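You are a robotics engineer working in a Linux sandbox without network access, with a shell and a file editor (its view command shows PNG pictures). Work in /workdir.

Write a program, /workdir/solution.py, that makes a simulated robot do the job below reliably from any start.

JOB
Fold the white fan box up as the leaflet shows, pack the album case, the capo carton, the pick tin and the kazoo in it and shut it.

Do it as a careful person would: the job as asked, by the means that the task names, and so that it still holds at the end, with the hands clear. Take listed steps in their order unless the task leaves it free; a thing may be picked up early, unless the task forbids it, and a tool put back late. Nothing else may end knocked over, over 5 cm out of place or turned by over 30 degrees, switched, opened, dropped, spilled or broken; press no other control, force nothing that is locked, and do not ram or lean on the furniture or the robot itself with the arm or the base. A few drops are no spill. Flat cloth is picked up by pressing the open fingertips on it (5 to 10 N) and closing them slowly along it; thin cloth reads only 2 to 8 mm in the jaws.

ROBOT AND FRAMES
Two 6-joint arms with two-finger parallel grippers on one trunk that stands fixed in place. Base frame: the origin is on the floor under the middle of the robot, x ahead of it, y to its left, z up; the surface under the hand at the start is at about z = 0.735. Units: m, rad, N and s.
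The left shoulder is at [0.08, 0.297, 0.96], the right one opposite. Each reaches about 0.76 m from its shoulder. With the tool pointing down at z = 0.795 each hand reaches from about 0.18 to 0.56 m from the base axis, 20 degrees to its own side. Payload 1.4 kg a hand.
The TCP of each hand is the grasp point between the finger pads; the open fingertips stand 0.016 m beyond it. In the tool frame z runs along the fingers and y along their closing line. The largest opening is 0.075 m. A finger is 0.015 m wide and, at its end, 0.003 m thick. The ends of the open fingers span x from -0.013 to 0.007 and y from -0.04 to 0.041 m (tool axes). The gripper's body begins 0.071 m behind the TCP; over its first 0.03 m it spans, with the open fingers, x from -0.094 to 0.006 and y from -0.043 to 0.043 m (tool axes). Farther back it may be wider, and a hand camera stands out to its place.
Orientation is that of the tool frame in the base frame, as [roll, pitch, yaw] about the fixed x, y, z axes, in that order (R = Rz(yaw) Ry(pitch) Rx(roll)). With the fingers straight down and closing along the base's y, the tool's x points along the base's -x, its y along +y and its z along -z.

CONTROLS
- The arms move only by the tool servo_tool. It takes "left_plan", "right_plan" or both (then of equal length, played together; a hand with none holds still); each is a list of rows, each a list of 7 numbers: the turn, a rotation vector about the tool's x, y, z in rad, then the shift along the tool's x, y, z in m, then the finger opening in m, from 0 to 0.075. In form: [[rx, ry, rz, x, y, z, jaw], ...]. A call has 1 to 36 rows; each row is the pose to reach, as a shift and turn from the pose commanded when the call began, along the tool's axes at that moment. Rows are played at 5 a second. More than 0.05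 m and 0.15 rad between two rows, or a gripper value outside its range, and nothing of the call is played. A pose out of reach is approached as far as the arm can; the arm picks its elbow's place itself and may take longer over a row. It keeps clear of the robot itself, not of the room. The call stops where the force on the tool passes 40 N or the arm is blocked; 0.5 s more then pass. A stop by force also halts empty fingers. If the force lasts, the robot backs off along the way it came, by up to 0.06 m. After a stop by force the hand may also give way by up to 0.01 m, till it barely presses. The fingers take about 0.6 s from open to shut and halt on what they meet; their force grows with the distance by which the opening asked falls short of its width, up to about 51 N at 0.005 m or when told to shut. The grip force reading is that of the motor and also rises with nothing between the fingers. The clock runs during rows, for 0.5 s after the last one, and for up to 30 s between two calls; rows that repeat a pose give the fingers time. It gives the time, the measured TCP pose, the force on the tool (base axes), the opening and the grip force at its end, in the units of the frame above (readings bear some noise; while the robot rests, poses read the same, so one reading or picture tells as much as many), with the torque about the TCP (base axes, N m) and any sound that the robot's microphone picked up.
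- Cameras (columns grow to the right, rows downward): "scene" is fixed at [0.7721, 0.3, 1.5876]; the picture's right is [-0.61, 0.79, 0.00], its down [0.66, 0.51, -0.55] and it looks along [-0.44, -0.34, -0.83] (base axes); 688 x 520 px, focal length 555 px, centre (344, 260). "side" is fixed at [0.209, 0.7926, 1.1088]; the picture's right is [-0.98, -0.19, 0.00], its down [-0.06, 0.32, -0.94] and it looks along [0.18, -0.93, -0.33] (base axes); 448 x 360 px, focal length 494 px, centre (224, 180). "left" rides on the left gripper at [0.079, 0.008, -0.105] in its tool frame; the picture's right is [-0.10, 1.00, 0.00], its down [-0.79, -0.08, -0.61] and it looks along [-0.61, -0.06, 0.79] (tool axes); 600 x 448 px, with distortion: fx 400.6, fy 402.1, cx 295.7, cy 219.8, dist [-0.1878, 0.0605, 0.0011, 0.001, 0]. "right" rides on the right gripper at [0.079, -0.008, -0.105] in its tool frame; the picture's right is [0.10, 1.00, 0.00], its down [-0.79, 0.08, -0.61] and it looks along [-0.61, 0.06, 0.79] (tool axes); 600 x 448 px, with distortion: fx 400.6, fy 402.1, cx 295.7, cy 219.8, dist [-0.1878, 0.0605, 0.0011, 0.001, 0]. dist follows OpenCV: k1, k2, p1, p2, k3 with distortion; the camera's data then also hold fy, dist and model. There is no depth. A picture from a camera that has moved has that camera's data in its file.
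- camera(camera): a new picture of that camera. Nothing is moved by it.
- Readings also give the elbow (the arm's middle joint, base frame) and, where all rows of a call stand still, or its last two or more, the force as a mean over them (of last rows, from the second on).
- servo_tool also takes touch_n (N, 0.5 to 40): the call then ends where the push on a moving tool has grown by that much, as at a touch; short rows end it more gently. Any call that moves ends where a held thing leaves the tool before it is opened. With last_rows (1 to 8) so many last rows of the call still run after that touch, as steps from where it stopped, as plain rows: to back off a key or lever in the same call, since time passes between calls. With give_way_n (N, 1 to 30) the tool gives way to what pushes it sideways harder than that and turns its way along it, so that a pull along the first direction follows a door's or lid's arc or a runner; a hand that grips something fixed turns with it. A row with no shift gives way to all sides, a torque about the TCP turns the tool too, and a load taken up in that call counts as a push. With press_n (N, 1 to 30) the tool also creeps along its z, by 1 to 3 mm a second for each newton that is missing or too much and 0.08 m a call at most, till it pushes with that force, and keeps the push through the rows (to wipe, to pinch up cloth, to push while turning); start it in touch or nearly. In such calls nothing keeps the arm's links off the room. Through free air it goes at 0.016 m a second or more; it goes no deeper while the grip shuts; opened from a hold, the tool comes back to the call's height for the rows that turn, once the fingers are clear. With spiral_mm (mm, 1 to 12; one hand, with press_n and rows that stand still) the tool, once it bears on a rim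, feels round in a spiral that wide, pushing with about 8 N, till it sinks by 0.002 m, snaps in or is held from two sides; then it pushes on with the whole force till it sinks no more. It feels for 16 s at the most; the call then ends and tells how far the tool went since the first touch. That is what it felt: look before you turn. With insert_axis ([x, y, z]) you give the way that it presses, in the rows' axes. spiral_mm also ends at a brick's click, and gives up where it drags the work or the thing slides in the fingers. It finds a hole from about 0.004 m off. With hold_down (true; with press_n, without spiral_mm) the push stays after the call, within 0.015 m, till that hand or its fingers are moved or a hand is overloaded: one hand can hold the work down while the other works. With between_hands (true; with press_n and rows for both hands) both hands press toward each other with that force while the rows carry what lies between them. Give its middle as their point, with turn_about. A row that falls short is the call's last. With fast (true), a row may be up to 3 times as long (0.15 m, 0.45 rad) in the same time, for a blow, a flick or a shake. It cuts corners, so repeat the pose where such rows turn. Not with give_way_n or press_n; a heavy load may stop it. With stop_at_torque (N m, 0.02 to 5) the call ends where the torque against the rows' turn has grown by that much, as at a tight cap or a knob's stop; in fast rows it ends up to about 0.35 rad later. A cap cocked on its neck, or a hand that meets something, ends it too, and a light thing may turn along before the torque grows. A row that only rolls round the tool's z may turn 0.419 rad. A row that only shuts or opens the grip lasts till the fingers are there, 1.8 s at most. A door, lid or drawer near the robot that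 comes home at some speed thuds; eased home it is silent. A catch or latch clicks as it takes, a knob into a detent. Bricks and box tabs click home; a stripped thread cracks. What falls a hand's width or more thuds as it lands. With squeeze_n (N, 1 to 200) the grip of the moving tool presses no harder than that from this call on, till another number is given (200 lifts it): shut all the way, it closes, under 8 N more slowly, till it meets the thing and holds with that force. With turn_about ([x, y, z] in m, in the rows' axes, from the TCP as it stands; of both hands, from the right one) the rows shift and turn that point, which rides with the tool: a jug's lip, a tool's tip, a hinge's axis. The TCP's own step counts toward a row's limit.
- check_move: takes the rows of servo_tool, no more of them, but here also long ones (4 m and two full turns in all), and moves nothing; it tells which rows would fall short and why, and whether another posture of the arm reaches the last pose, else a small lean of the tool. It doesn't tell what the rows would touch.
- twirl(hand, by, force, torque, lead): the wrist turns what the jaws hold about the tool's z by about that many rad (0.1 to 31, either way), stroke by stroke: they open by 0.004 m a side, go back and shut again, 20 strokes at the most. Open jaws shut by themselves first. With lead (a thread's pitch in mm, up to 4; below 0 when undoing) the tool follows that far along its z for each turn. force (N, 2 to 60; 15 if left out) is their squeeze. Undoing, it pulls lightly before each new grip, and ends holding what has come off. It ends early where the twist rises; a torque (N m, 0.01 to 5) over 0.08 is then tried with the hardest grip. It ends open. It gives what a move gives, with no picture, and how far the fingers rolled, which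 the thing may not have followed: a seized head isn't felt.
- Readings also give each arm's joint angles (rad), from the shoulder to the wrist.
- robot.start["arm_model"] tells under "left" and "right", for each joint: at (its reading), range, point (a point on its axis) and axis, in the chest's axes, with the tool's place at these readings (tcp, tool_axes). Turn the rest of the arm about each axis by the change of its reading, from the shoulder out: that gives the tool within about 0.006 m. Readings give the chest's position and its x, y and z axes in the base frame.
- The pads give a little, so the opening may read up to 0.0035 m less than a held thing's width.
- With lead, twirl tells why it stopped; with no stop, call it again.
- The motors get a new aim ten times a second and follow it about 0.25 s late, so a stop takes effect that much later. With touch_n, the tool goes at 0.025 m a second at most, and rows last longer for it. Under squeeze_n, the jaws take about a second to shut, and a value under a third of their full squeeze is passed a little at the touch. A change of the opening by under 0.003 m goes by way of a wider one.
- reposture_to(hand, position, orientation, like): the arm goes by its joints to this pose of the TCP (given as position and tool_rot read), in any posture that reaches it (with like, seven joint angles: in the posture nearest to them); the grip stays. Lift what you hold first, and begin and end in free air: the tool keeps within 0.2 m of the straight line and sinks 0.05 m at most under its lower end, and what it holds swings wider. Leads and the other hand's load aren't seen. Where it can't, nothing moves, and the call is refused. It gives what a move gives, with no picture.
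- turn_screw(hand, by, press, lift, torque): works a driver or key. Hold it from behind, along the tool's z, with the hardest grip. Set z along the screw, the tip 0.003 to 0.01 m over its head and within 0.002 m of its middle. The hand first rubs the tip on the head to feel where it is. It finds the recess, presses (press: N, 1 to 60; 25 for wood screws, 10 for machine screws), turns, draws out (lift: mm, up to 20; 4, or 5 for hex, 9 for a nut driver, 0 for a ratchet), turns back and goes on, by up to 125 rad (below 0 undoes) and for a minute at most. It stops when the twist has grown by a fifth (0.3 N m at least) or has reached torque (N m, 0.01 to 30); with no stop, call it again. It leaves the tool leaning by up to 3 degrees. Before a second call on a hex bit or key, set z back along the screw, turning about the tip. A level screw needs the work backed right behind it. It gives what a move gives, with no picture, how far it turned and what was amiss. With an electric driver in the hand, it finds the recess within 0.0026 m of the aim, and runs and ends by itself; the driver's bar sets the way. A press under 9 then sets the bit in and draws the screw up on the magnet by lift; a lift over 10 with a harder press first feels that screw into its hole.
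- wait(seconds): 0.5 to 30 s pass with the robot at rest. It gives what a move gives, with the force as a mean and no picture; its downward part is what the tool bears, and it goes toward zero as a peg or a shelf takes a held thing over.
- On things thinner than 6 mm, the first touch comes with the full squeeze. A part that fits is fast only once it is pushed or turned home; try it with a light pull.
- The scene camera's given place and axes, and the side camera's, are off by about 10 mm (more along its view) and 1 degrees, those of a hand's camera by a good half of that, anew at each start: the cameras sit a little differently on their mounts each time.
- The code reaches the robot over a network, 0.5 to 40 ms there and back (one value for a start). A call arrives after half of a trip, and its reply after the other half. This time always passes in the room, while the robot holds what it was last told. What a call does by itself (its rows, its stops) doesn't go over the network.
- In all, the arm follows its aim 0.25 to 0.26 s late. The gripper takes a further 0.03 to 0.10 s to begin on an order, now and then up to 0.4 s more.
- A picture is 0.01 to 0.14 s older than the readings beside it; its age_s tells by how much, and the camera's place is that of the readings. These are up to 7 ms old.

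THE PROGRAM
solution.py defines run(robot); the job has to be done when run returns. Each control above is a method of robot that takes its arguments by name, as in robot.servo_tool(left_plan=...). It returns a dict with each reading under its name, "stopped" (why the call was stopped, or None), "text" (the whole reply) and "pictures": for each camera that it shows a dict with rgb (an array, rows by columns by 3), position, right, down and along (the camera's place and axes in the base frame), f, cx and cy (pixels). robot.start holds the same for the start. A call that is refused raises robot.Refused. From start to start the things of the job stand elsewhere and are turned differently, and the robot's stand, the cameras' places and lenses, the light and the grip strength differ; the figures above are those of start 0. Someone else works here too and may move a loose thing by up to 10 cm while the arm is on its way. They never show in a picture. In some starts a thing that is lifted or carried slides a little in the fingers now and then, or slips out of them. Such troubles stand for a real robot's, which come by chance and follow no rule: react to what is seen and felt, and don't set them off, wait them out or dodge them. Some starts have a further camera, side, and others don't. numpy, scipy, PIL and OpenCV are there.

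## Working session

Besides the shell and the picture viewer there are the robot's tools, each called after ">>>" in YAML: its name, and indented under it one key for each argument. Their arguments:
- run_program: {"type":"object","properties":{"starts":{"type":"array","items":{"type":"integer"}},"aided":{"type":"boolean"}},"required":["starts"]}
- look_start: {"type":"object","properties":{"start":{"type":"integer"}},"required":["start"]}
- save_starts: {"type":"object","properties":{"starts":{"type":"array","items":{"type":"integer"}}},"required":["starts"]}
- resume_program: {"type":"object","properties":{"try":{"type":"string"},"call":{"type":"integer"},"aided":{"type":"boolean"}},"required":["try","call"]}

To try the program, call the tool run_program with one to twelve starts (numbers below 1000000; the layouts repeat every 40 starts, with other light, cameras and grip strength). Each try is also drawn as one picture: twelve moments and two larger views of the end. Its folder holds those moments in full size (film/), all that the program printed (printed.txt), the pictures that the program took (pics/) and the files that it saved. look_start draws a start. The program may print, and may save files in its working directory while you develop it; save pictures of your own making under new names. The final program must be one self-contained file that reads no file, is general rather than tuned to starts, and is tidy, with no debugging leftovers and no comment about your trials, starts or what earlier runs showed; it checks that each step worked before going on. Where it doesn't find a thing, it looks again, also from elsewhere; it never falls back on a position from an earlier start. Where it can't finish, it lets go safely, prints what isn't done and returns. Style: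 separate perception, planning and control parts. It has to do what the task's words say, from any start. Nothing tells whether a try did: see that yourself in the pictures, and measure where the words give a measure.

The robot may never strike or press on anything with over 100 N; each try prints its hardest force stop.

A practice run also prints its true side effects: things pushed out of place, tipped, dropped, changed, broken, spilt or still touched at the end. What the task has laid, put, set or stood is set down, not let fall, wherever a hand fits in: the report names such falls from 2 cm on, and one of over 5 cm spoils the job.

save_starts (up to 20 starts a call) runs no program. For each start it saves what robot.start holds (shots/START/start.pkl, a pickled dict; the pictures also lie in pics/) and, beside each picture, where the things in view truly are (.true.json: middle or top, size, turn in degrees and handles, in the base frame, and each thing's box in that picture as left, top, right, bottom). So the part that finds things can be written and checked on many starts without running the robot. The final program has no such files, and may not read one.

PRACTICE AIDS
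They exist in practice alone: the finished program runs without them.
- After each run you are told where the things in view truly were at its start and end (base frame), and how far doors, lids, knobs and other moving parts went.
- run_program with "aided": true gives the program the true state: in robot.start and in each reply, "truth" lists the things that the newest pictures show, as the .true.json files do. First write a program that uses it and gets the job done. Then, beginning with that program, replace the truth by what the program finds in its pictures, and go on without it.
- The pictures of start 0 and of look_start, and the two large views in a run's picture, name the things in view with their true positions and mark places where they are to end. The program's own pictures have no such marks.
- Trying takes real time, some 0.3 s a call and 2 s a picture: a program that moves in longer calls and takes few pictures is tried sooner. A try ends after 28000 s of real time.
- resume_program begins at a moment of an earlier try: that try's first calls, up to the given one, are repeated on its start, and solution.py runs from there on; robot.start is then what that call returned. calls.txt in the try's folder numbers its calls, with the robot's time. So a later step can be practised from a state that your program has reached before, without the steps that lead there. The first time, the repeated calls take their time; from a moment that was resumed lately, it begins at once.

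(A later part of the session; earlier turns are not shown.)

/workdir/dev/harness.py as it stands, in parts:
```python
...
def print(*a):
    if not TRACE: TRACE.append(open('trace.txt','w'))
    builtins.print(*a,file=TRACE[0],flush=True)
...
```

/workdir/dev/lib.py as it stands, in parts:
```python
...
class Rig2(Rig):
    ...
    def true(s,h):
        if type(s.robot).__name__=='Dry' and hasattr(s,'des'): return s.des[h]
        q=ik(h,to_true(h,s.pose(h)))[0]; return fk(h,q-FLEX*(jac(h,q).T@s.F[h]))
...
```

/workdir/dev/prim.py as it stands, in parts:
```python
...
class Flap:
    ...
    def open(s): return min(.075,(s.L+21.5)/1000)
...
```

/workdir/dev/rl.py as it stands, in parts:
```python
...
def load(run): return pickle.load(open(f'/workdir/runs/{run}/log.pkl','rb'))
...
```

```bash
cd /workdir; cat src/f_room.py src/g_tracker.py src/h_ways.py
```

```text
from e_vision import *
# ======================================================================================================================
# Perception: searching the table, and what stands on it
# ======================================================================================================================

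BOARD_LOW, BOARD_HIGH = np.array([-150.0, -85.0, 0.0]), np.array([150.0, 85.0, 9.0])
GOODS_ZONE = ((-140, -62, 0), (135, 62, 36))
CELL = 5.0
MAP_X, MAP_Y = np.arange(80, 860, CELL), np.arange(-800, 520, CELL)


def sampled(view, eye, image, free, points):
    """The image's values where points show, and which of them are in sight."""
    local = (points - eye[:3, 3]) @ eye[:3, :3]
    pixels = view.pixels(local)
    seen = view.inside(pixels, 1) & (local[..., 2] > 30)
    columns, rows = np.moveaxis((pixels * seen[..., None] + 0.5).astype(int), -1, 0)
    return image[rows, columns], seen & (free[rows, columns] > 0.5)


def outline_contrast(view, eye, image, free, rim, outwards, places, width):
    """For each place of a thing, how much higher the image is just inside its rim than just outside (-1 to 1)."""
    scores = []
    for frames in np.array_split(on_table(places), 1 + len(places) // 4000):
        (inner, inner_seen), (outer, outer_seen) = (
            sampled(view, eye, image, free, apply(frames, rim + side * width * outwards)) for side in (-1, 1))
        seen = inner_seen & outer_seen
        scores.append((np.tanh(inner - outer) * seen).sum(1) / (0.6 * seen.sum(1) + 0.4 * len(rim)))
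    return np.concatenate(scores)


def search_outline(view, eye, image, free, rim, outwards, middle, spans):
    """The best place (x, y, yaw) of an outline within the spans around a middle, and its contrast."""
    few = slice(None, None, 1 + len(rim) // 70)
    places = middle + grid(*(np.arange(-span, span + 1, step) for span, step in zip(spans, (12, 12, 4))))
    scores = outline_contrast(view, eye, image, free, rim[few], outwards[few], places, 10)
    nearby = grid(np.arange(-9, 10, 3), np.arange(-9, 10, 3), np.arange(-3, 4))
    places = (places[np.argsort(-scores)[:12], None] + nearby).reshape(-1, 3)
    scores = outline_contrast(view, eye, image, free, rim, outwards, places, 4)
    return places[scores.argmax()], scores.max()


def search_box(belief, view, middle, spans):
    """Looks for the box, folded as it is believed to be, as a pale thing on the wood."""
    eye, frame = camera_pose(belief, view), on_table(middle)
    frames = panel_frames(frame, fold_angles(belief))
    rim, outwards = (np.vstack(values) for values in zip(*(
        (apply(frames[name], points), normals @ frames[name][:3, :3].T)
        for name, (points, normals, _, _) in PANEL_SAMPLES.items())))
    on_outline = ~np.any(card_on_rays(frames, eye[:3, 3], rim + 6 * outwards), 0)
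    rim, outwards = within(frame, rim[on_outline][::3]), outwards[on_outline][::3] @ frame[:3, :3]
    colour = cv2.GaussianBlur(view.rgb.astype(np.float32), (0, 0), 1.0)
    paleness = (colour[..., 2] - 0.4 * colour[..., 0]) / (0.2 * np.percentile(colour[..., 2], 95))
    return search_outline(view, eye, paleness, free_pixels(belief, view), rim, outwards, middle, spans)


def search_board(belief, view):
    """Looks for the dark board that the goods lie on."""
    outline = corners(BOARD_LOW[:2], BOARD_HIGH[:2])[[0, 2, 3, 1]]
    rim, outwards, _ = outline_samples(outline, 8.0)
    darkness = -1.5 * np.log(cv2.GaussianBlur(view.rgb[..., 0].astype(np.float32), (0, 0), 1.0) + 20)
    return search_outline(view, camera_pose(belief, view), darkness, free_pixels(belief, view),
                          rim + 5 * Z, outwards, np.array([450, 170, 0]), (200, 230, 24))


def grown(cells, distance):
    size = 2 * int(distance / CELL) + 1
    return cv2.dilate(cells.astype(np.uint8), np.ones((size, size))) > 0


class Room:
    """The table's near edge, the goods board and a map of the other things that stand on the table."""

    def __init__(self, belief, views, board):
        self.board = on_table(board)
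        cells = grid(MAP_X, MAP_Y, [TABLE_Z]).reshape(len(MAP_X), len(MAP_Y), 3)
        blank = np.any([PANELS[name].covers(within(frame, cells)) for name, frame in
                        panel_frames(box_frame(belief), {}).items()], 0)
        known = grown(blank, 15) | (block_distance(within(self.board, cells), BOARD_LOW, BOARD_HIGH) < 35)
        beside_blank = grown(blank, 60) & ~known
        votes, steps, sights = np.zeros(blank.shape), np.zeros(len(MAP_X)), np.zeros(len(MAP_X))
        for view in views:
            colour = np.log(cv2.GaussianBlur(view.rgb.astype(np.float32), (0, 0), 1.2) + 8)
            colour, seen = sampled(view, camera_pose(belief, view), colour, free_pixels(belief, view), cells)
            if min((seen & beside_blank).sum(), (seen & blank).sum()) < 50:
                continue
            warmth = colour[..., 0] - colour[..., 2]
            wood, card = np.median(warmth[seen & beside_blank]), np.median(warmth[seen & blank])
            seen &= ~known
            votes += np.where(np.abs((warmth - wood) / (wood - card) - 0.25) < 0.55, 1, -1) * seen
            across = seen[3:] & seen[:-3] & (MAP_Y < 400)
            steps[2:-1] += (np.clip(colour[3:, :, 0] - colour[:-3, :, 0], -0.3, 0.3) / 0.3 * across).sum(1)
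            sights[2:-1] += across.sum(1)
        # The floor is darker than the table. Where that step doesn't show, the table counts only up to the board.
        board_end = board[0] + BOARD_LOW[0]
        steps = steps / (sights + 20) * (MAP_X < board_end - 20) * (MAP_X > board_end - 100)
        self.edge = MAP_X[steps.argmax()] if steps.max() > 0.25 else board_end - 30
        things = ((votes < 0) & (MAP_X > self.edge + 100)[:, None]).astype(np.uint8)
        things = cv2.morphologyEx(things, cv2.MORPH_CLOSE, np.ones((3, 3)))
        things = cv2.morphologyEx(things, cv2.MORPH_OPEN, np.ones((7, 7)))
        self.distances = CELL * (cv2.distanceTransform(1 - things, cv2.DIST_L2, 3).clip(0, 99)
                                 - cv2.distanceTransform(things, cv2.DIST_L2, 3))

    def clearance(self, points):
        """How far points are from the board, its goods and the other things, which are low or lean back."""
        rows = np.clip((points[..., 0] - MAP_X[0]) / CELL + 0.5, 0, len(MAP_X) - 1).astype(int)
        columns = np.clip((points[..., 1] - MAP_Y[0]) / CELL + 0.5, 0, len(MAP_Y) - 1).astype(int)
        local = within(self.board, points)
        return np.minimum.reduce([self.distances[rows, columns] + 0.3 * (points[..., 2] - TABLE_Z),
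                                  block_distance(local, BOARD_LOW, BOARD_HIGH), block_distance(local, *GOODS_ZONE)])
from f_room import *
# ======================================================================================================================
# Perception: keeping track of the box
# ======================================================================================================================

GOOD_FIT, SURE_FIT = 0.5, 0.62


class Tracker:
    """Holds what is believed about the box, the arms and the cameras, and corrects it by pictures."""

    def __init__(self):
        self.belief = first_belief()
        self.random = np.random.default_rng(0)
        self.last_joints = {hand: np.zeros(6) for hand in HANDS}
        self.locked = ()

    @property
    def box(self):
        return box_frame(self.belief)

    @property
    def folds(self):
        return fold_angles(self.belief)

    def expect(self, folds):
        """Takes note of angles and their spreads, by name, that folds should have now."""
        self.belief = self.belief.assuming(folds)

    def lock(self, folds):
        """Takes note of folds that can't change any more."""
        self.expect({name: (angle, 0.3) for name, angle in folds.items()})
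        self.locked = tuple(folds)

    def unsettle(self, shift=3.0, turn_by=1.0, folds=1.0):
        """Takes note that the box was touched."""
        self.belief.loosen("box", [shift, shift, turn_by])
        for name, angle in self.folds.items():
            if abs(angle) > 5 and name not in self.locked:
                self.belief.loosen(name, folds)

    def note_posture(self, view):
        if view.camera in HANDS:
            joints = view.joints[view.camera]
            kept = np.exp(-(length(joints - self.last_joints[view.camera]) / 0.7) ** 2)
            self.belief.fade(view.camera + " slack", min(kept, 0.95), SLACK)
            self.last_joints[view.camera] = joints

    def fit_box(self, prior, view):
        """The belief after one picture, the log odds that the picture supports it, and the share of matched edges."""
        free = free_pixels(prior, view)

        def model(belief):
            edges = unmasked(box_edges(view, camera_pose(belief, view), box_frame(belief), fold_angles(belief)), view, free)
            return edges, box_slopes(belief, view, edges)

        belief, edges, matched = fit_edges(view, prior, prior, model, free, self.random)
        odds = 2 * edges.weights @ (matched - 0.42 * edges.chances)
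        surprise = length(np.linalg.solve(prior.root(), belief.mean - prior.mean)) ** 2 / 2
        return belief, odds - surprise, edges.weights @ matched / (edges.weights @ edges.chances + 2)

    def best_fit(self, prior, views, states):
        """The belief after pictures, for the state of the folds that they support most; None if they support none.

        The first state is the likeliest.
        """
        results = []
        for number, state in enumerate(states):
            belief, supports = prior.assuming(state), []
            for view in views:
                fitted, odds, share = self.fit_box(belief, view)
                if share > GOOD_FIT and odds > 0:
                    belief, supports = fitted, supports + [odds]
            if supports:
                results.append((belief, sum(supports) - 2.0 * (number > 0)))
        if len(results) < 2:
            return results[0][0] if results else None
        beliefs, totals = zip(*results)
        return beliefs[np.argmax(totals + 0.7 * sum(colour_odds(beliefs, view) for view in views))]

    def correct(self, views, doubts=()):
        """Corrects the belief by pictures of one moment. Doubts are other states of the folds that may be the case.

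        Returns whether a picture showed the box near where it was expected.
        """
        for view in views:
            self.note_posture(view)
        prior = self.belief
        expected = {name: (prior[name][0], prior.spread(name)[0]) for doubt in doubts for name in doubt}
        states = [{**expected, **doubt} for doubt in ({}, *doubts)]
        fitted = self.best_fit(prior, views, states)
        if fitted is None:
            return False
        if doubts:
            # With the box in its place, the states are compared on equal terms.
            placed = fitted.copy()
            placed.covariance += 0.03 * prior.covariance
            fitted = self.best_fit(placed, views, states) or fitted
        self.belief = fitted
        return True

    def search(self, view, middle, spans, doubts=()):
        """Looks for the box within spans in x, y and yaw around a place, with its folds as expected or as doubted."""
        finds = []
        for state in ({}, *doubts):
            prior = self.belief.assuming(state)
            place, contrast = search_box(prior, view, middle, spans)
            prior.reset("box", place, [12, 12, 3])
            fitted, odds, share = self.fit_box(prior, view)
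            if contrast > 0.2 and share > SURE_FIT and odds > 6:
                finds.append((odds, fitted["box"]))
        if finds:
            self.belief.reset("box", max(finds, key=lambda find: find[0])[1], [8, 8, 2])
        return bool(finds) and self.correct([view], doubts)

    def fit_fingers(self, view):
        """Corrects the mount of a hand's camera by the outlines of the open fingers."""
        belief, edges, matched = fit_edges(view, self.belief, self.belief, lambda state: finger_edges(state, view),
                                           None, self.random)
        if edges.weights @ matched > GOOD_FIT * edges.weights @ edges.chances:
            self.belief = belief
from c_box import *
from b_arm import *
# ======================================================================================================================
# Planning: paths of a hand
# ======================================================================================================================

DOWN = np.diag([-1.0, 1.0, -1.0])
SHUT = 2.0


@dataclass
class Way:
    """A point of a hand's path. What is left out stays as it was at the point before."""
    tool: np.ndarray = None
    pushes: list = None       # pairs of a force and the point of the tool that exerts it
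    jaw: float = None
    rows: int = 0             # 0: as many as the stride needs
    stride: float = 30.0
    gliding: bool = False     # the opening changes row by row, not at once

    def wrench(self, tool):
        """Force and moment about the TCP."""
        return sum((np.r_[force, cross(tool[:3, :3] @ point, force)] for force, point in self.pushes), np.zeros(6))


def turned_wrench(frames, wrenches):
    axes = np.swapaxes(frames[..., :3, :3], -1, -2)
    return np.concatenate([wrenches[..., :3] @ axes, wrenches[..., 3:] @ axes], -1)


def path_rows(ways, tool, wrench, jaw):
    """The pose, wrench and opening of each row of a path that begins in the given state."""
    rows = []
    for way in ways:
        next_tool = tool if way.tool is None else way.tool
        next_wrench = wrench if way.pushes is None else way.wrench(next_tool)
        next_jaw = jaw if way.jaw is None else way.jaw
        distance, angle = separation(tool, next_tool)
        count = way.rows or int(np.ceil(max(distance / way.stride, angle / 6, length((next_wrench - wrench)[:3]) / 4, 1)))
        for share in np.arange(1, count + 1) / count:
            rows.append((between(tool, next_tool, share), wrench + share * (next_wrench - wrench),
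                         jaw + share * (next_jaw - jaw) if way.gliding else next_jaw))
        tool, wrench, jaw = next_tool, next_wrench, next_jaw
    return rows


def path_points(ways):
    """The poses, wrenches and openings at the points of a path, as arrays."""
    rows = path_rows([replace(way, rows=1) for way in ways], ways[0].tool, np.zeros(6), SHUT)
    return [np.array(values) for values in zip(*rows)]


def pointing(yaw=0.0, lean_x=0.0, lean_y=0.0):
    """Tool axes with the fingers down but leaning toward x and y. At yaw 0 the camera is on the side of -x."""
    return rotation(np.radians([lean_y, -lean_x, 0])) @ turn(Z, yaw) @ DOWN


def placed(axes, contact, point):
    """The tool pose with these axes whose contact point lies at the point."""
    return pose(axes, np.asarray(point, float) - axes @ contact)


def raised(way, height, **options):
    return Way(shifted(way.tool, height * Z), **options)


@dataclass
class Stance:
    """A hand that works in the upright x-z plane of a frame, with its closing line in that plane.

    facing is the side, along the frame's y, to which the fingers widen; the camera is on the other one.
    lean points the fingers toward that side, out of the plane; a tilt points them toward x, within it.
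    """
    hand: str
    frame: np.ndarray
    facing: int
    lean: float = 0.0

    def tip(self, offset=0.0):
        """The point of the fingertips that comes down first, this far from their middle toward x."""
        return np.array([np.interp(self.lean, [-3, 3], [-8, 6]), -self.facing * offset, TIP_Z])

    def way(self, x, z, tilt, contact, force=None, **options):
        axes = turn(Y, -tilt) @ turn(Z, 90 * self.facing) @ DOWN @ turn(Y, -self.lean)
        if force is not None:
            options["pushes"] = [self.push(*force, contact)]
        return Way(self.frame @ placed(axes, contact, (x, 0, z)), **options)

    def push(self, x, z, contact):
        return self.frame[:3, :3] @ [x, 0, z], contact

    def locate(self, tool, contact):
        """x and z of a point of the tool."""
        return apply(inverse(self.frame) @ tool, contact)[::2]


def crease_frame(name, along, folds):
    """The frame on a panel's crease, with x into the unfolded panel, in the box frame. along is its u or v."""
    panel = PANELS[name]
    origin = np.where(np.equal(panel.outward, 0), along, panel.crease)
    parent = panel_frames(np.eye(4), folds).get(panel.parent, np.eye(4))
    return parent @ pose(turn(Z, angle_of(*panel.outward)), (*origin, 0))


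def lengthwise(hand, u, lean):
    """A stance whose x is the box's v, with the camera toward the near side."""
    return Stance(hand, pose(turn(Z, 90), (u, 0, 0)), -1, lean)


def polar(radius, degrees):
    return radius * np.array([cos(degrees), sin(degrees)])
```

```bash
cd /workdir; cat src/j_planner.py; cat dev/harness.py
```

```text
from g_tracker import *
from i_styles import *
# ======================================================================================================================
# Planning: which hand does a step in which style, where the box must be for it, and how the hands get there
# ======================================================================================================================

AMPLE = 25.0       # mm of margin beyond which more is of no use
PLACES = grid(np.arange(270, 571, 25), np.arange(-345, -19, 25), np.arange(-40, 31, 10))
PARKED = {hand: pose(DOWN, (270, 390 * SIDE[hand], 1000)) for hand in HANDS}

EARS = ("near back ear", "far back ear", "far front ear", "near front ear")
EARS_IN = {**WALLS_UP, **dict.fromkeys(EARS, 84)}
FRONT_UP = {**EARS_IN, "front wall": 45, "wall top": 3, "inner wall": 3}
LOCKED = {"far wall": 89, "near wall": 89, "front wall": 89.5, "wall top": 82, "inner wall": 97.5,
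          "far front ear": 89.6, "near front ear": 89.6}
TRAY = {**EARS_IN, **LOCKED}
TILTED = {**TRAY, "base": 34}
WINGS_UP = {"far wing": 90, "near wing": 90, "flap": 66}
OPEN_BOX = {**TRAY, **WINGS_UP, "back wall": 34}


@dataclass
class Task:
    """A step with the state of the folds at it. A team has a list of parts to choose from for each hand in it."""
    name: str
    folds: dict
    teams: list


def folding_task(kind, name, folds):
    alongs = {"wall": (-20, 25, -50), "wing": (-220,), "flap": (-10, 30, -40)}[name.split()[-1]]
    lean_cost = {Lifter: 0.5, Bender: 0.15, Overfolder: 0.5}[kind]
    parts = [kind(name, Stance(hand, crease_frame(name, along, folds), facing, lean), lean_cost * abs(lean) + order)
             for hand in HANDS for order, along in enumerate(alongs) for facing in (-1, 1) for lean in (0, 10, 20, -10)]
    return Task(f"{kind.__name__} {name}", folds, [[parts]])


def pressers(hand, spots, force, away):
    """Parts that hold the box down, with the hand leaning away along v from the other one."""
    return [Presser(hand, spot, pointing(yaw, lean_u, -away * lean_v), force, 0.05 * lean_u + 0.03 * abs(yaw))
            for spot in spots for yaw in (0, -30 * away) for lean_u in (5, 20) for lean_v in (20, 35)]


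def ear_task(name):
    teams = []
    for hand, spots, away in (("right", ((-20, 180), (40, 180)), 1), ("left", ((0, -150), (0, -220)), -1)):
        sweepers = [Sweeper(hand, name, pointing(yaw, lean_u, lean_v))
                    for yaw, lean_u, lean_v in grid(range(-135, 136, 45), (-10, 0, 12, 24), away * np.array([-12, 0, 12, 24]))]
        teams.append([sorted(sweepers, key=lambda part: part.cost)[:45], pressers(OTHER[hand], spots, 12, away)])
    return Task("Sweeper " + name, WALLS_UP, teams)


def wall_holders(folds):
    frame = crease_frame("near wall", -40, folds)
    return [WallHolder("near wall", folds["near wall"], Stance("right", frame, -1, lean), 0.2 * abs(lean - 33))
            for lean in (33, 25, 40)]


def front_stances(spots, leans=(18, 10, 26, 34)):
    """Stances of the left hand at the front wall, with their costs."""
    return [(lengthwise("left", u, lean), 0.3 * abs(lean - leans[0]) + 0.05 * abs(u - spots[0]))
            for u in spots for lean in leans]


def pinching_task(folds):
    pinchers = [Pincher(name, folds[name], Stance(hand, crease_frame(name, along, folds), facing, lean), 0.1 * abs(lean))
                for name in PANEL_REACH if 60 < folds.get(name, 0) < 100 and name != "flap"
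                for along in ((-25, 25) if "wall" in name else (-220,))
                for hand in HANDS for facing in (-1, 1) for lean in (0, 15, 30, -15)]
    return Task("Pincher", folds, [[pinchers]])


def dragging_task(folds):
    spots = [(u, v) for u, v in ((0, -40), (-35, -40), (0, -110)) if folds["base"] < 5 and folds["back wall"] < 5]
    return Task("Dragger", folds, [[[Presser(hand, spot, pointing(yaw, lean), 10, 0.1 * lean - 0.1 * spot[0])
                                     for hand in HANDS for spot in spots for yaw in (-90, 0, 90) for lean in (0, 20, 35)]]])


def looking_task(hand, yaw, lean_u, lean_v, v, height, folds):
    parts = [Looker(hand, (u, v + more_v), pointing(yaw + more_yaw, lean_u + 10 * more_lean, lean_v - 8 * SIDE[hand] * more_lean),
                    height + more_height, abs(u) / 25 + abs(more_v) / 20 + 2 * more_lean + more_height / 20 + abs(more_yaw) / 10)
             for u, more_v, more_lean, more_height, more_yaw in grid((-60, 0, 60), (-80, 0, 80), (0, 2), (0, 70), (-30, 0, 30))]
    return Task("look", folds, [[parts]])


def make_tasks():
    """The tasks of each stage of the job."""
    stages = {}
    for name in WALLS_UP:
        stages[name] = [folding_task(kind, name, {}) for kind in (Lifter, Bender)]
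    for name in EARS:
        stages[name] = [ear_task(name)]
    stages["front wall"] = [Task("Scooper", EARS_IN, [
        [[Scooper(*stance) for stance in front_stances((10, -15))], wall_holders(EARS_IN)]])]
    stages["wall top"] = [Task("Creaser", FRONT_UP, [
        [[Creaser(*stance) for stance in front_stances((0, -15))], wall_holders(FRONT_UP)]])]
    stages["inner wall"] = [
        Task("Roller", FRONT_UP, [[[Roller(*stance) for stance in front_stances((10, -10))], wall_holders(FRONT_UP)]]),
        Task("Seater", TRAY, [[[Seater(*stance) for stance in front_stances((10, -10))]]]),
        Task("TopPresser", TRAY, [[[TopPresser(*stance) for stance in front_stances((0,))]]])]
    back_holders = [Presser("right", (u, -112), pointing(yaw, lean_u, 33), 13, 0.1 * abs(lean_u - 15))
                    for u in (-5, 30) for yaw in (0, 25) for lean_u in (5, 15, 25)]
    stages["back wall"] = [Task("Tilter", TRAY, [[[Tilter(*stance) for stance in front_stances((-40, -10))], back_holders]])]
    for name in ("near wing", "far wing", "flap"):
        kinds = (Lifter, Bender, Overfolder) if "wing" in name else (Lifter, Bender)
        stages[name] = [folding_task(kind, name, {**TILTED, **WINGS_UP}) for kind in kinds]
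    stages["tray"] = [Task("Leveller", {**TILTED, **WINGS_UP}, [[[Leveller(*stance) for stance in front_stances((-30, 0))]]])]
    lid_pushers = [LidPusher(lengthwise("right", 5, lean), 0.3 * abs(lean - 20)) for lean in (20, 10, 30)]
    stages["lid"] = [Task("Tucker", OPEN_BOX, [[[Tucker(*stance) for stance in front_stances((0,))], lid_pushers]])]
    return stages


def hand_points(opening):
    return np.vstack([finger_points(opening, -1)[:4], finger_points(opening, 1)[:4],
                      *(corners(*block) for block in hand_blocks(opening))])


def gap_to_card(tools, jaws, card):
    """For each tool pose in the box frame, the gap from the gripper, above its fingers, to the card and the table."""
    gaps = []
    for tool, jaw in zip(tools, jaws):
        local, blocks = within(tool, card), hand_blocks(jaw)
        gaps.append(min(min(block_distance(local, *block).min(), apply(tool, corners(*block))[:, 2].min() - CARD)
                        for block in blocks))
    return np.array(gaps)


class Planner:
    def __init__(self, tracker):
        self.tracker, self.room = tracker, None
        self.stages = make_tasks()
        self.previews, self.maps = {}, {}

    def preview(self, task, part):
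        """A part's poses, wrenches and openings, and its gap to the parts of the box that it has to leave alone."""
        if part not in self.previews:
            tools, wrenches, jaws = path_points(part.preview())
            self.previews[part] = tools, wrenches, jaws, gap_to_card(tools, jaws, card_points(task.folds, part.works)).min()
        return self.previews[part]

    def postures(self, task, part, frames):
        """A part's true and commanded postures for each of an array of box frames."""
        tools, wrenches, _, _ = self.preview(task, part)
        posture = Posture(part.hand, joints_for(part.hand, frames[:, None] @ tools))
        torques = posture.torques(turned_wrench(frames, wrenches))
        errors = self.tracker.belief[part.hand + " joints"]
        return posture, Posture(part.hand, posture.joints - errors + torques * JOINT_GIVE), torques

    def margins(self, task, part, frames):
        """By how many mm, up to AMPLE, a part keeps within all limits, for each of an array of box frames."""
        tools, _, jaws, gap = self.preview(task, part)
        readings = joints_for(part.hand, frames[:, None] @ tools) - self.tracker.belief[part.hand + " joints"]
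        margins = np.minimum(reach_margin(readings).min(1), min(AMPLE, 3 * (gap - 3)))
        for point in part.footing:
            margins = np.minimum(margins, apply(frames, point)[:, 0] - self.room.edge)
        hopeful = margins > -15
        if hopeful.any():
            posture, commanded, torques = self.postures(task, part, frames[hopeful])
            points = apply(posture.tool, np.array([hand_points(jaw) for jaw in jaws]))
            margins[hopeful] = np.min([
                margins[hopeful], reach_margin(commanded.joints).min(1) + 5,
                np.minimum(body_distance(posture.tool), body_distance(commanded.tool)).min(1) - 10,
                (3000 - np.abs(torques[..., 3:]).max((1, 2))) / 30, 1.5 * (self.room.clearance(points).min((1, 2)) - 4)], 0)
        return margins

    @staticmethod
    def worth(margins, cost):
        """Styles are told apart by their cost only where there is room for that."""
        return np.where(margins > 0, margins * AMPLE / (AMPLE + cost), margins)

    def room_margins(self, folds, frames):
        """The same for the box itself, which has to lie on the table, clear of everything."""
        points = apply(frames, card_points(folds)[::2])
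        balance = apply(frames, np.array([(0, 20, 0), (0, -170, 0)]))[..., 0].min(1) - self.room.edge - 20
        return np.min([2 * self.room.clearance(points).min(1), block_distance(points, *MOUNTING_PLATE).min(1),
                       balance, np.full(len(frames), AMPLE)], 0)

    def hopes(self, task):
        """For each of PLACES, a task's worth if the arms were never in each other's way."""
        if task.name not in self.maps:
            frames = on_table(PLACES)
            worths = self.room_margins(task.folds, frames)
            free = worths > 0
            teams = [np.min([np.max([self.worth(self.margins(task, part, frames[free]), part.cost) for part in parts], 0)
                             for parts in team], 0) for team in task.teams]
            worths[free] = np.minimum(worths[free], np.max(teams, 0))
            self.maps[task.name] = worths
        return self.maps[task.name]

    def gap_between(self, task, parts, frame):
        """The least gap between the arms while they play two parts together."""
        both = [self.postures(task, part, frame[None])[:2] for part in parts]
        count = max(posture.joints.shape[1] for posture, _ in both)
        moments = [np.vstack([one.joints[0, np.minimum(np.arange(count), one.joints.shape[1] - 1)] for one in postures])
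                   for postures in both]
        return arm_distance(*(Posture(part.hand, joints) for part, joints in zip(parts, moments))).min()

    def choose(self, task, frames, extra_cost=lambda part: 0.0):
        """The worth of the best parts for a task that is done at each of these box frames, and those parts."""
        options = []
        for team in task.teams:
            ranks = [sorted(((self.worth(self.margins(task, part, frames).min(), part.cost + extra_cost(part)), part)
                             for part in parts), key=lambda rank: -rank[0])[:12] for parts in team]
            options += [(min(worths), sum(worths), parts) for worths, parts in (zip(*c) for c in itertools.product(*ranks))]
        best = (-np.inf, ())
        for worth, _, parts in sorted(options, key=lambda option: option[:2], reverse=True)[:60]:
            if worth <= best[0]:
                break
            if len(parts) == 2:
                worth = min(worth, 2 * (self.gap_between(task, parts, frames[0]) - 12))
            best = max(best, (worth, parts), key=lambda option: option[0])
        return best

    def rate(self, tasks, place):
        return min(self.choose(task, on_table([place]))[0] for task in tasks)

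    def best_place(self, tasks, later, folds):
        """The worth and the place of the box, folded as it is, that is best for tasks and good for the later stages."""
        worths = np.min([self.room_margins(folds, on_table(PLACES))] + [self.hopes(task) for task in tasks], 0)
        if not pinching_task(folds).teams[0][0]:
            turns = np.abs(PLACES[:, 2] - self.tracker.belief["box"][2])
            worths[turns > turns.min() + 1] = -np.inf
        gains, lasting = -0.005 * np.linalg.norm((PLACES - self.tracker.belief["box"]) * [1, 1, 4], axis=1), worths
        for stage in later:
            lasting = np.min([lasting] + [self.hopes(task) for task in stage], 0)
            gains += 0.2 * np.clip(lasting, 0, 15)
        best = (-np.inf, -np.inf, None)
        for index in np.argsort(-(worths + gains))[:12]:
            if worths[index] + gains[index] <= best[0]:
                break
            worth = min(worths[index], self.rate(tasks, PLACES[index]))
            best = max(best, (worth + gains[index], worth, PLACES[index]), key=lambda option: option[0])
        return best[1:]

    def plan_carry(self, goal, folds, extra_cost):
        """The part that slides the box farthest toward the goal, and the places on its way."""
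        start = self.tracker.belief["box"]
        pinching, dragging = (pinching_task(folds), goal - start), (dragging_task(folds), (goal - start) * [1, 1, 0])
        for (task, step), share in ((pinching, 1), (pinching, 0.7), (dragging, 1), (pinching, 0.4), (dragging, 0.5), (pinching, 0.2)):
            places = np.linspace(start, start + share * step, 5)
            worth, parts = self.choose(task, on_table(places), extra_cost)
            if worth > 2 and length(step) > 8:
                return parts[0], places
        return None, None

    def route(self, posture, goal, other, opening):
        """The least gap and the poses of a way by the joints that bows up as far as needed to keep clear."""
        end = joints_for(posture.hand, goal)
        count = 2 + int(np.abs(end - posture.joints).max() / 0.1)
        shares = np.linspace(0, 1, count + 1)[:, None]
        card = apply(self.tracker.box, card_points(self.tracker.folds))
        blade = ((-40, -opening / 2 - 10, -54), (6, opening / 2 + 10, TIP_Z))
        best = (-np.inf, None)
        for bow in (0, 0.08, 0.18, 0.3, 0.5):
            joints = posture.joints + shares * (end - posture.joints)
            joints[:, 1:3] -= bow * np.minimum(1, 4 * np.minimum(shares, 1 - shares)) * [0.6, 0.6]
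            way = Posture(posture.hand, joints)
            points, local = apply(way.tool, hand_points(opening)), within(way.tool, card)
            gaps = np.array([
                body_distance(way.tool), arm_distance(way, other), self.room.clearance(points).min(1),
                points[..., 2].min(1) - TABLE_Z - 25, reach_margin(joints) + 25,
                np.min([block_distance(local, *block).min(1) for block in hand_blocks(opening) + [blade]], 0)])
            gap = (gaps - np.minimum(gaps[:, [0, -1]].min(1) - 2, 30)[:, None]).min()
            if gap > best[0] + 2:
                best = (gap, way.tool[1:])
            if gap >= 0:
                break
        return best
"""development wrapper: logging, truth comparison, checkpoints"""
import sys,pickle,time,traceback,types,os,shutil,glob
import numpy as np
np.set_printoptions(precision=1,suppress=True,linewidth=200)
TN={'far wall':'left side','near wall':'right side','far front ear':'left front ear','far back ear':'left back ear','near front ear':'right front ear','near back ear':'right back ear','far wing':'left lid wing','near wing':'right lid wing','flap':'lid flap','front wall':'front wall','wall top':'wall top','inner wall':'inner wall','back wall':'back wall','lid':'lid'}
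SH={'far wall':'FS','near wall':'NS','far front ear':'ffe','far back ear':'fbe','near front ear':'nfe','near back ear':'nbe','far wing':'fw','near wing':'nw','flap':'F','front wall':'FW','wall top':'WT','inner wall':'IW','back wall':'BW','lid':'L','base':'T'}
def truth_state(th):
    b=th.get('white fan box')
    if not b: return None,{}
    yaw=(b['yaw'])%360-180; t=b.get('tilt',0); f={n:th['white fan box '+m]['now'] for n,m in TN.items() if 'now' in th.get('white fan box '+m,{})}
    f['base']=t if t>3 else 0
    if 'back wall' in f: f['back wall']-=f['base']
    back=81.5*(1-np.cos(np.radians(f['base'])))
    return np.array([b['centre'][0]*1e3-np.sin(np.radians(yaw))*back,b['centre'][1]*1e3+np.cos(np.radians(yaw))*back,yaw]),f
import builtins
TRACE=[]
def print(*a):
    if not TRACE: TRACE.append(open('trace.txt','w'))
    builtins.print(*a,file=TRACE[0],flush=True)
class Proxy:
    def __init__(s,robot): s.r=robot; s.start=robot.start; s.Refused=robot.Refused; s.n=0; s.th={}; s.calls=[]; s.note(robot.start)
    def note(s,r): s.th.update({t['name']:t for t in r.get('truth',[])}); s.now={t['name'] for t in r.get('truth',[])}
    def __getattr__(s,name):
        def call(**k):
            r=getattr(s.r,name)(**k); s.n+=1; s.note(r)
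            fr=[f'{f.name}:{f.lineno}' for f in traceback.extract_stack()[:-1] if f.filename.endswith(('m_job.py','n_pack.py'))][-1:]
            s.calls.append(dict(n=s.n,name=name,at=fr,r={a:b for a,b in r.items() if a not in('pictures','truth')},truth=truth_state(s.th),aim={h:s.job.rig.aimed(h).tool for h in('left','right')} if hasattr(s,'job') and 'job' in s.__dict__ else None,box=s.job.tracker.box if 'job' in s.__dict__ else None,belief=s.job.tracker.belief.mean.copy() if 'job' in s.__dict__ else None))
            for l in r.get('text','').split('\n'):
                if l.startswith(('stopped','heard')) or 'out of reach' in l: print(f'  [{s.n}]',fr,l[:150])
            return r
        return call
def launch(robot,resume=None,until=None,cheat=False,hook=None,verbose=0,patience=99,calls=9999):
    os.makedirs('src',exist_ok=True)
    for f in glob.glob('/workdir/src/*.py'): shutil.copy(f,'src')
    sys.path.insert(0,os.path.abspath('src')); sys.dont_write_bytecode=True
    import m_job as J
    P=Proxy(robot); looks=[]
    if resume:
        st=pickle.load(open(resume,'rb')); P.start=dict(robot.start,**st['readings']); P.start['pictures']={c:None for c in st['cams']}; P.n=st['n']; P.th=st['th']
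    job=J.Job(P); P.job=job
    if resume:
        job.tracker.__dict__.update(st['tracker']); job.rig.arms=st['arms']; job.planner.room=st['room']; job.planner.maps=st['maps'] if st.get('ver')==VER() else {}
        job.list_steps_order=st['order']; job.planner.stages={n:job.planner.stages[n] for n in (*[o for o in st['order'] if o in job.planner.stages],*job.planner.stages)}
        keep=dict(job.planner.stages); al={s[0]:s for s in job.list_steps()}; job.planner.stages=keep; job.steps=[al[n] for n in al if n not in st['done']]
        for k,v in st.get('extra',{}).items(): setattr(job,k,v)
    done=list(st['done']) if resume else []
    T=job.tracker; correct=T.correct
    def logged(views,doubts=()):
        before=pickle.dumps(T.__dict__ and {k:v for k,v in T.__dict__.items() if not callable(v)}); ok=correct(views,doubts); tb,tf=truth_state(P.th)
        looks.append(dict(n=P.n,tracker=before,views=[(v.camera,v.src) for v in views],doubts=doubts,truth=(tb,tf),ok=ok,th=dict(P.th)))
        f=T.folds; last=logged.__dict__.setdefault('last',{}); ch=[n for n in f if abs(f[n]-last.get(n,0))>4 or (n in tf and abs(f[n]-tf[n])>4 and abs(f[n]-tf[n]-last.get('e'+n,0))>2)]
        for n in ch: last[n]=f[n]; last['e'+n]=f[n]-tf.get(n,f[n])
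        e=T.belief['box']-tb if tb is not None else np.zeros(3); jump=np.abs(e-last.get('e',np.zeros(3)))*[1,1,2]; last['e']=e
        if ch or not ok or jump.max()>3 or verbose: print(f" [{P.n}] {'+'.join(v.camera[0]+v.camera[1]*(v.camera[0]=='s') for v in views)} {'' if ok else 'LOST '}box {T.belief['box'].round().astype(int)} e{e}",' '.join(f"{SH[n]}={f[n]:.0f}"+(f"/{tf[n]:.0f}" if n in tf else '') for n in ch))
        if cheat and tb is not None:
            for n in tf:
                if abs(f[n]-tf[n])>9: T.belief.reset(n,tf[n],3); print('   cheat',n)
        return ok
    T.correct=logged
    def view(camera):
        pic=P.camera(camera=camera)['pictures'][camera]; v=J.View(camera,pic,job.rig.readings); import cv2
        v.src=({k:(cv2.imencode('.png',np.asarray(x))[1] if k=='rgb' else x) for k,x in pic.items()},{k:x for k,x in job.rig.readings.items() if k not in('pictures','truth')}); return v
    job.rig.view=view
    insist=job.insist
    def step(name,skill,tries):
        pickle.dump(dict(tracker={k:v for k,v in T.__dict__.items() if not callable(v)},arms=job.rig.arms,room=job.planner.room,maps=job.planner.maps,ver=VER(),order=list(job.planner.stages),done=list(done),n=P.n,th=P.th,cams=job.fixed_cameras,readings={k:x for k,x in job.rig.readings.items() if k not in('pictures','truth')},extra={k:getattr(job,k) for k in('goods',) if hasattr(job,k)}),open(name.replace(' ','_')+'.pkl','wb'))
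        if name==until: raise SystemExit
        print(f'{name} @{P.n} t{job.rig.readings.get("time",0):.0f}')
        def tried(n):
            count.append(1)
            if len(count)>patience+{'wall':3,'wing':5,'flap':3}.get(n.split()[-1],0)*(n not in('front wall','back wall','inner wall')) or P.n>calls: print('impatient'); raise SystemExit
            try: return skill(n)
            except J.Interrupted as e: print('  interrupted:',str(e)[:60]); raise
        count=[]
        insist(name,tried,tries); done.append(name)
    job.insist=step
    carry=job.carry
    def carried(goal): print('  carry to',goal); carry(goal)
    job.carry=carried
    gr=job.get_ready
    def ready(task):
        parts=gr(task); d=' '.join(describe(p) for p in parts)
        if d!=ready.__dict__.get('d'): print('  ',d)
        ready.d=d; return parts
    job.get_ready=ready
    if hook: hook(job,J,P)
    try: job.work()
    except SystemExit: pass
    except Exception as e: m=('EXC',repr(e),[f'{f.name}:{f.lineno}' for f in traceback.extract_tb(e.__traceback__)][2:]); print(*m); builtins.print(*m)
    finally: pickle.dump(dict(looks=looks,calls=P.calls),open('log.pkl','wb')); print('end @',P.n)
def describe(p):
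    s=f'{type(p).__name__}-{p.hand[0]}'
    if hasattr(p,'stance'): return s+f'(f{p.stance.facing} l{p.stance.lean:.0f})'
    a=p.axes; return s+'(y%.0f %.0f %.0f)'%(np.degrees(np.arctan2(-a[0,1],a[1,1])),*np.degrees(np.arcsin(a[:2,2])))
def VER():
    import hashlib; return hashlib.md5(b''.join(open(f'/workdir/src/{n}.py','rb').read() for n in('i_styles','j_planner'))).hexdigest()
```

```bash
cd /workdir; sed -n 1,110p src/i_styles.py; echo ...; grep -n "^class" src/i_styles.py; sed -n '/^class Leveller/,$p' src/i_styles.py
```

```text
from h_ways import *
# ======================================================================================================================
# Planning: the parts that a hand can play. Their paths are in the box frame.
# ======================================================================================================================

WALLS_UP = {"far wall": 77, "near wall": 77}


class Part:
    """One hand's share in a step, done in one style. The lower its cost, the better the style."""
    hand = ""
    cost = 0.0
    works = ()       # the panels that it moves
    footing = ()     # points that need the table under them

    def hover(self):
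        """Where the hand waits and looks before it begins."""
        raise NotImplementedError

    def preview(self):
        """The ways that stand for its whole path."""
        raise NotImplementedError


class Looker(Part):
    """Points the hand's camera at a spot, from a height of the fingertips."""

    def __init__(self, hand, spot, axes, height, cost=0.0):
        self.hand, self.cost = hand, cost
        sight, camera = axes @ [-0.61, 0, 0.79], axes @ [79, 0, -121]
        self.tool = placed(axes, TIP_Z * Z, np.array([*spot, 0]) + sight * (height + camera[2]) / sight[2] - camera)

    def hover(self):
        return Way(self.tool, [], WIDEST)

    def preview(self):
        return [self.hover()]


class StancePart(Part):
    def __init__(self, stance, cost=0.0):
        self.stance, self.hand, self.cost = stance, stance.hand, cost
        self.way, self.tip, self.push = stance.way, stance.tip, stance.push


PANEL_REACH = {"far wall": 53.5, "near wall": 53.5, "far wing": 44.9, "near wing": 44.9, "flap": 44.2}


class Folder(StancePart):
    """Folds a panel with one hand: the inner finger presses beside the crease, the outer one works on the panel."""

    def __init__(self, name, stance, cost=0.0):
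        super().__init__(stance, cost)
        self.name, self.works, self.reach = name, (name,), PANEL_REACH[name]
        self.opening = min(WIDEST, self.reach + 21.5)
        self.footing = [apply(stance.frame, (-12, 0, 0))]

    def moved(self, shift):
        """The same for a crease that was felt to lie farther out."""
        return type(self)(self.name, replace(self.stance, frame=self.stance.frame @ pose(position=shift * X)))

    def inner(self, opening):
        return self.tip(-opening / 2)

    def outer(self, opening):
        return self.tip(opening / 2)

    def hover(self):
        return self.way(-11, 75, 0, self.inner(self.opening), jaw=self.opening, pushes=[])

    def take_raised_edge(self, angle, press, pull):
        wide, opening = self.inner(self.opening), self.reach * cos(angle) + 5
        return [self.way(-11, 8, -1, wide, stride=22), self.way(-11, 2, -1, wide, (0, -press)),
                self.way(-5, 2, -1, self.inner(opening), (-pull, -press), jaw=20, rows=7)]


class Lifter(Folder):
    """Lifts a panel a little by the friction of its edge on the outer finger."""
    PRESS, PULL, SQUEEZE = 19, 7, 12

    def touch_edge(self):
        outer = self.outer(self.opening)
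        return [self.way(self.reach + 8, 8, -6, outer, stride=22), self.way(self.reach + 8, 0, -6, outer, (0, -1.5), rows=2),
                self.way(self.reach - 3, 0, -6, outer, (-2.5, -1.5), rows=3)]

    def nudge_edge(self, by):
        return [self.way(self.reach - 3 - by, 0, -6, self.outer(self.opening), rows=2)]

    def take_flat_edge(self, x):
        """Shifts the weight from the outer finger, which stands at x, to the inner one while the jaws close."""
        ways = [self.way(x, 0, -4.5, self.outer(self.opening), (-3, -self.PRESS))]
        for number in range(8):
            share, jaw = (number + 1) / 8, self.opening - 3.5 * (number // 2 + 1)
            width = max(jaw, self.opening - 9)
            pushes = [self.push(-3 - (self.PULL - 3) * share, -self.PRESS * (1 - share), self.outer(width)),
                      self.push(0, -self.PRESS * share, self.inner(width))]
            ways.append(self.way(x, 0, 4 * share - 4.5, self.outer(width), pushes=pushes, jaw=jaw, rows=1))
        return ways

    def swing(self, angle, inner_x, squeeze, loads, gains):
        """Tilts the hand about the inner fingertip, so that the outer pad carries the edge up by the gains.

        loads are the press and the pull on the box at the beginning and at the end.
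        """
        height, ways = self.reach * sin(angle), []
        for gain, (press, pull) in zip(gains, np.linspace(*loads, len(gains) + 1)[1:]):
            now = angle + gain
            edge = polar(self.reach, now) - [inner_x, 0]
            width = np.sqrt(edge @ edge - height ** 2)
            tilt = angle_of(*edge) - angle_of(width, height)
...
9:class Part:
25:class Looker(Part):
40:class StancePart(Part):
49:class Folder(StancePart):
77:class Lifter(Folder):
139:class Bender(Folder):
162:class Overfolder(Folder):
204:class Presser(Part):
231:class Sweeper(Part):
293:class Pincher(StancePart):
319:class WallHolder(Pincher):
339:class FrontWorker(StancePart):
354:class Scooper(FrontWorker):
376:class Creaser(FrontWorker):
410:class Seater(FrontWorker):
435:class Roller(Seater):
473:class TopPresser(StancePart):
497:class Tilter(StancePart):
524:class Leveller(StancePart):
542:class LidPusher(StancePart):
578:class Tucker(TopPresser):
class Leveller(StancePart):
    """Pushes the tilted tray down by the top of its front wall."""
    works = ("base",)

    def at(self, angle, height, **options):
        return self.way(*(polar(160, angle) + polar(height, angle + 90) + [-END_CREASE, 1.5]), -25, self.tip(), **options)

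    def hover(self, angle=34):
        return self.at(angle, 90, jaw=SHUT, pushes=[])

    def push_down(self, angle):
        return [self.hover(angle), Way(rows=2), self.at(angle, 55, stride=10),
                *(self.at(a, 55, rows=2) for a in np.linspace(angle, 0, 8)[1:]), self.at(0, 115)]

    def preview(self):
        return [self.hover(), self.at(20, 55), self.at(0, 55)]


class LidPusher(StancePart):
    """Pushes the lid from behind, up and over the tray."""
    works = ("back wall",)
    RADIUS = 70

    def behind(self, wall, gap=0.0, **options):
        """Behind the lid's outer edge, for a back wall at this angle."""
        return self.way(-END_CREASE - 206 * cos(wall) + 14 - gap, 206 * sin(wall) - 25, 45, self.tip(4), **options)

    def on_lid(self, lid, radius, wall=90, tilt=45, force=None, **options):
        along, onward = polar(1, 180 - wall - lid), polar(1, 90 - wall - lid)
        point = polar(53.7, 180 - wall) + [-END_CREASE, 1.5] + radius * along - 1.5 * onward
        if np.ndim(force) == 0:
            force = (force or 220 / radius) * (onward - min(0.6, cos(lid) / sin(max(lid, 1))) * along)
        return self.way(*point, tilt, self.tip(4), force, **options)

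    def hover(self, wall=34):
        return raised(self.behind(wall, 45), 50, jaw=SHUT, pushes=[])

    def raise_lid(self, wall):
        return ([self.behind(angle, stride=15) for angle in np.arange(wall, 62, 7)]
                + [self.on_lid(0, 120, angle, force=1, stride=15) for angle in (70, 80, 90)]
                + [self.on_lid(*stage, stride=12) for stage in ((5, 112), (12, 102), (20, 92), (27, 84), (35, 76))]
                + [self.lower(45)])

    def lower(self, lid, force=None):
        return self.on_lid(lid, self.RADIUS, tilt=40, force=force, rows=4)

    def press_shut(self):
        return [self.on_lid(90, self.RADIUS, tilt=35, force=14, rows=8)]

    def preview(self):
        return [self.hover(), self.behind(34, 35), self.on_lid(0, 120), self.lower(45), self.lower(55, (5, -5)),
                self.lower(79, (5.5, -12)), self.press_shut()[0]]


class Tucker(TopPresser):
    """Holds the tray down while the lid comes up, then tucks the flap in behind the front wall."""
    works = ("front wall", "back wall")

    def before_flap(self, v, z, force=None, **options):
        return self.way(v, z, -16, self.tip(-4), force, **options)

    def stand_back(self):
        return [self.on_edge(76, 55, (0, 0), rows=3), self.on_edge(92, 72), self.before_flap(108, 88, jaw=SHUT)]

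    def withdraw(self):
        return [self.before_flap(80, 68, (0, 0), rows=4), self.before_flap(125, 90), self.before_flap(190, 130)]

    def preview(self):
        return [self.hover(), *self.press(12, 3)[:1] * 3, self.before_flap(67, 88, (-6, -1), jaw=SHUT),
                self.before_flap(66, 66, (-6, 0)), self.withdraw()[-1]]
```

View /workdir/start0/pics/000_scene.png

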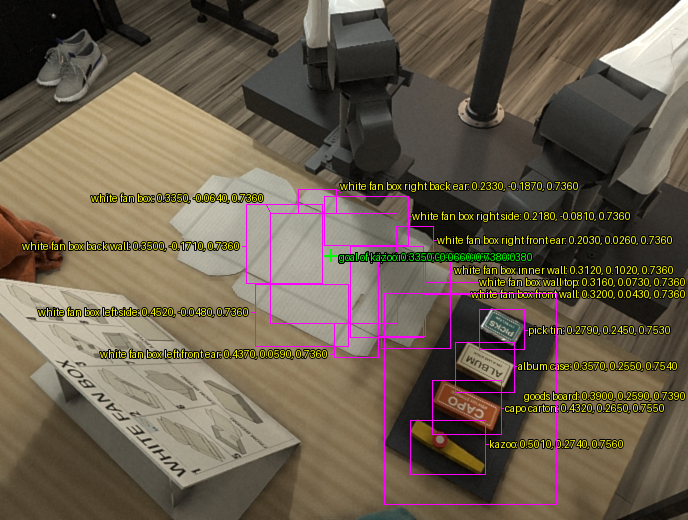

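View /workdir/shots/0/pics/000_left.png

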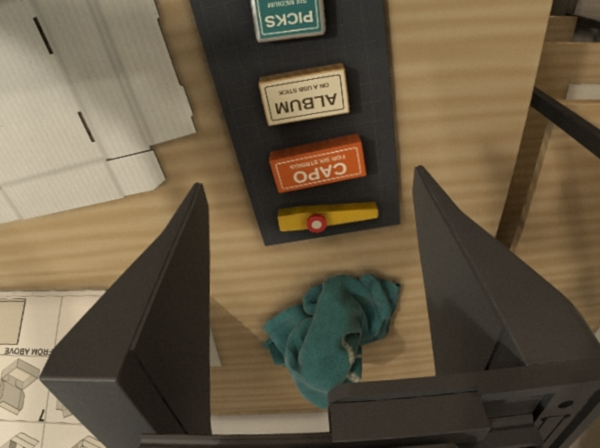

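```bash
cd /workdir; cat > dev/goods0.py <<'E'
import json,glob,numpy as np
np.set_printoptions(precision=0,suppress=True,linewidth=200)
for s in range(40):
    th={}
    for f in glob.glob(f'shots/{s}/pics/*.true.json'):
        th.update({t['name']:t for t in json.load(open(f))['things']})
    b=th.get('goods board'); 
    if not b: print(s,'no board'); continue
    c=np.array(b['centre'])*1e3; a=np.radians(b['yaw']+90); R=np.array([[np.cos(a),-np.sin(a)],[np.sin(a),np.cos(a)]])
    o=f"{s:2d} B{c[:2]}{b['yaw']+90:4.0f}"
    for n in('pick tin','album case','capo carton','kazoo'):
        t=th.get(n)
        if t: o+=f" {n[0]}{R.T@(np.array(t['centre'][:2])*1e3-c[:2])}{(t['yaw']-b['yaw']+180)%360-180:3.0f}"
    print(o)
print([th[n] for n in('pick tin','album case','capo carton','kazoo')])
E
python dev/goods0.py
```

```text
 0 B[390. 259.]   8 p[-112.    2.] -5 a[-33.   1.] -2 c[42.  0.]  1 k[112.  -1.] -4
 1 B[441. 252.]   7 p[-112.   -0.] -4 a[-33.   0.] -1 c[42. -0.]  2 k[113.  -1.] -4
 2 B[540. 220.]   0 p[-112.    0.] -5 a[-34.   0.] -1 c[42.  0.]  2 k[112.   0.] -4
 3 B[393. 220.]   3 p[-112.   -1.] -4 a[-34.  -0.] -1 c[41. -0.]  2 k[111.   1.] -4
 4 B[390. 170.]   0 p[-112.    0.] -5 a[-34.   0.] -1 c[42.  0.]  2 k[112.   0.] -4
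5 no board
6 no board
 7 B[339. 187.]   5 p[-112.   -0.] -5 a[-34.  -0.] -2 c[42. -1.]  1 k[112.  -1.] -4
8 no board
 9 B[440. 270.]   0 p[-112.    0.] -4 a[-34.   0.] -1 c[42.  0.]  2 k[112.   0.] -4
10 B[392. 158.]  -1 p[-112.    0.] -4 a[-34.   0.] -1 c[42. -0.]  2 k[112.  -0.] -4
11 B[340. 270.]   0 p[-112.    0.] -5 a[-34.   0.] -1 c[42.  0.]  2 k[112.   0.] -4
12 no board
13 B[390. 124.]  -2 p[-112.   -1.] -4 a[-34.  -0.] -1 c[42.  0.]  2 k[112.   1.] -4
14 no board
15 B[341. 141.]   1 p[-112.   -0.] -4 a[-34.   1.] -1 c[42.  0.]  2 k[112.   0.] -4
16 B[389. 106.]   0 p[-112.    1.] -5 a[-34.   0.] -2 c[42.  0.]  1 k[112.  -1.] -4
17 B[490. 220.]   0 p[-112.    0.] -5 a[-34.   0.] -1 c[42.  0.]  2 k[112.   0.] -4
18 B[439. 271.]   2 p[-112.    1.] -4 a[-34.   0.] -1 c[41.  1.]  2 k[111.   0.] -4
19 B[543.  92.]  -7 p[-112.    0.] -5 a[-34.  -0.] -1 c[42.  0.]  2 k[112.  -0.] -4
20 no board
21 B[390. 271.]  -2 p[-112.    0.] -4 a[-34.   1.] -1 c[41.  0.]  2 k[111.   1.] -4
22 B[389. 199.]  -4 p[-111.    0.] -5 a[-34.  -0.] -1 c[42. -0.]  2 k[112.  -0.] -4
23 B[443. 236.]   5 p[-112.   -0.] -4 a[-34.  -0.] -1 c[42.  0.]  2 k[111.   0.] -4
24 B[390. 220.]   0 p[-112.    0.] -5 a[-34.   0.] -1 c[42.  0.]  2 k[112.   0.] -4
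25 B[391. 241.]  -5 p[-111.    0.] -5 a[-33.   0.] -2 c[42. -0.]  1 k[112.  -0.] -4
26 B[340. 220.]   0 p[-112.    0.] -4 a[-34.   0.] -1 c[42.  0.]  2 k[112.   0.] -4
27 B[440.  70.]   0 p[-112.    0.] -5 a[-34.   0.] -1 c[42.  0.]  2 k[112.   0.] -4
28 no board
29 B[443. 242.]   6 p[-112.   -0.] -5 a[-34.  -0.] -1 c[42. -0.]  2 k[113.   0.] -4
30 B[340. 170.]   0 p[-112.    0.] -4 a[-34.   0.] -1 c[42.  0.]  2 k[112.   0.] -4
31 B[390. 170.]   0 p[-112.    0.] -5 a[-34.   0.] -1 c[42.  0.]  2 k[112.   0.] -4
32 B[393. 151.]  -6 p[-112.   -1.] -4 a[-34.   0.] -1 c[42.  0.]  2 k[112.   1.] -4
33 B[440. 220.]   0 p[-112.    0.] -5 a[-34.   0.] -1 c[42.  0.]  2 k[112.   0.] -4
34 no board
35 B[542. 195.]   7 p[-112.   -0.] -5 a[-33.   0.] -2 c[42. -1.]  1 k[112.  -1.] -4
36 B[490. 170.]   0 p[-112.    0.] -4 a[-34.   0.] -1 c[42.  0.]  2 k[112.   0.] -4
37 no board
38 no board
39 B[340. 170.]   0 p[-112.    0.] -5 a[-34.   0.] -1 c[42.  0.]  2 k[112.   0.] -4
[{'name': 'pick tin', 'centre': [0.228, 0.17, 0.753], 'size': [0.062, 0.046, 0.018], 'yaw': -95.0, 'tilt': 0, 'foot_top_z': [0.744, 0.762]}, {'name': 'album case', 'centre': [0.306, 0.17, 0.754], 'size': [0.08, 0.044, 0.02], 'yaw': -91.0, 'tilt': 0, 'foot_top_z': [0.744, 0.764], 'box': [182, -16, 302, 56]}, {'name': 'capo carton', 'centre': [0.382, 0.17, 0.755], 'size': [0.095, 0.04, 0.022], 'yaw': -88.0, 'tilt': 0, 'foot_top_z': [0.744, 0.766], 'box': [193, 83, 317, 149]}, {'name': 'kazoo', 'centre': [0.452, 0.17, 0.756], 'size': [0.114, 0.024, 0.024], 'yaw': -94.0, 'tilt': 0, 'foot_top_z': [0.744, 0.768], 'box': [202, 172, 329, 207]}]
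```

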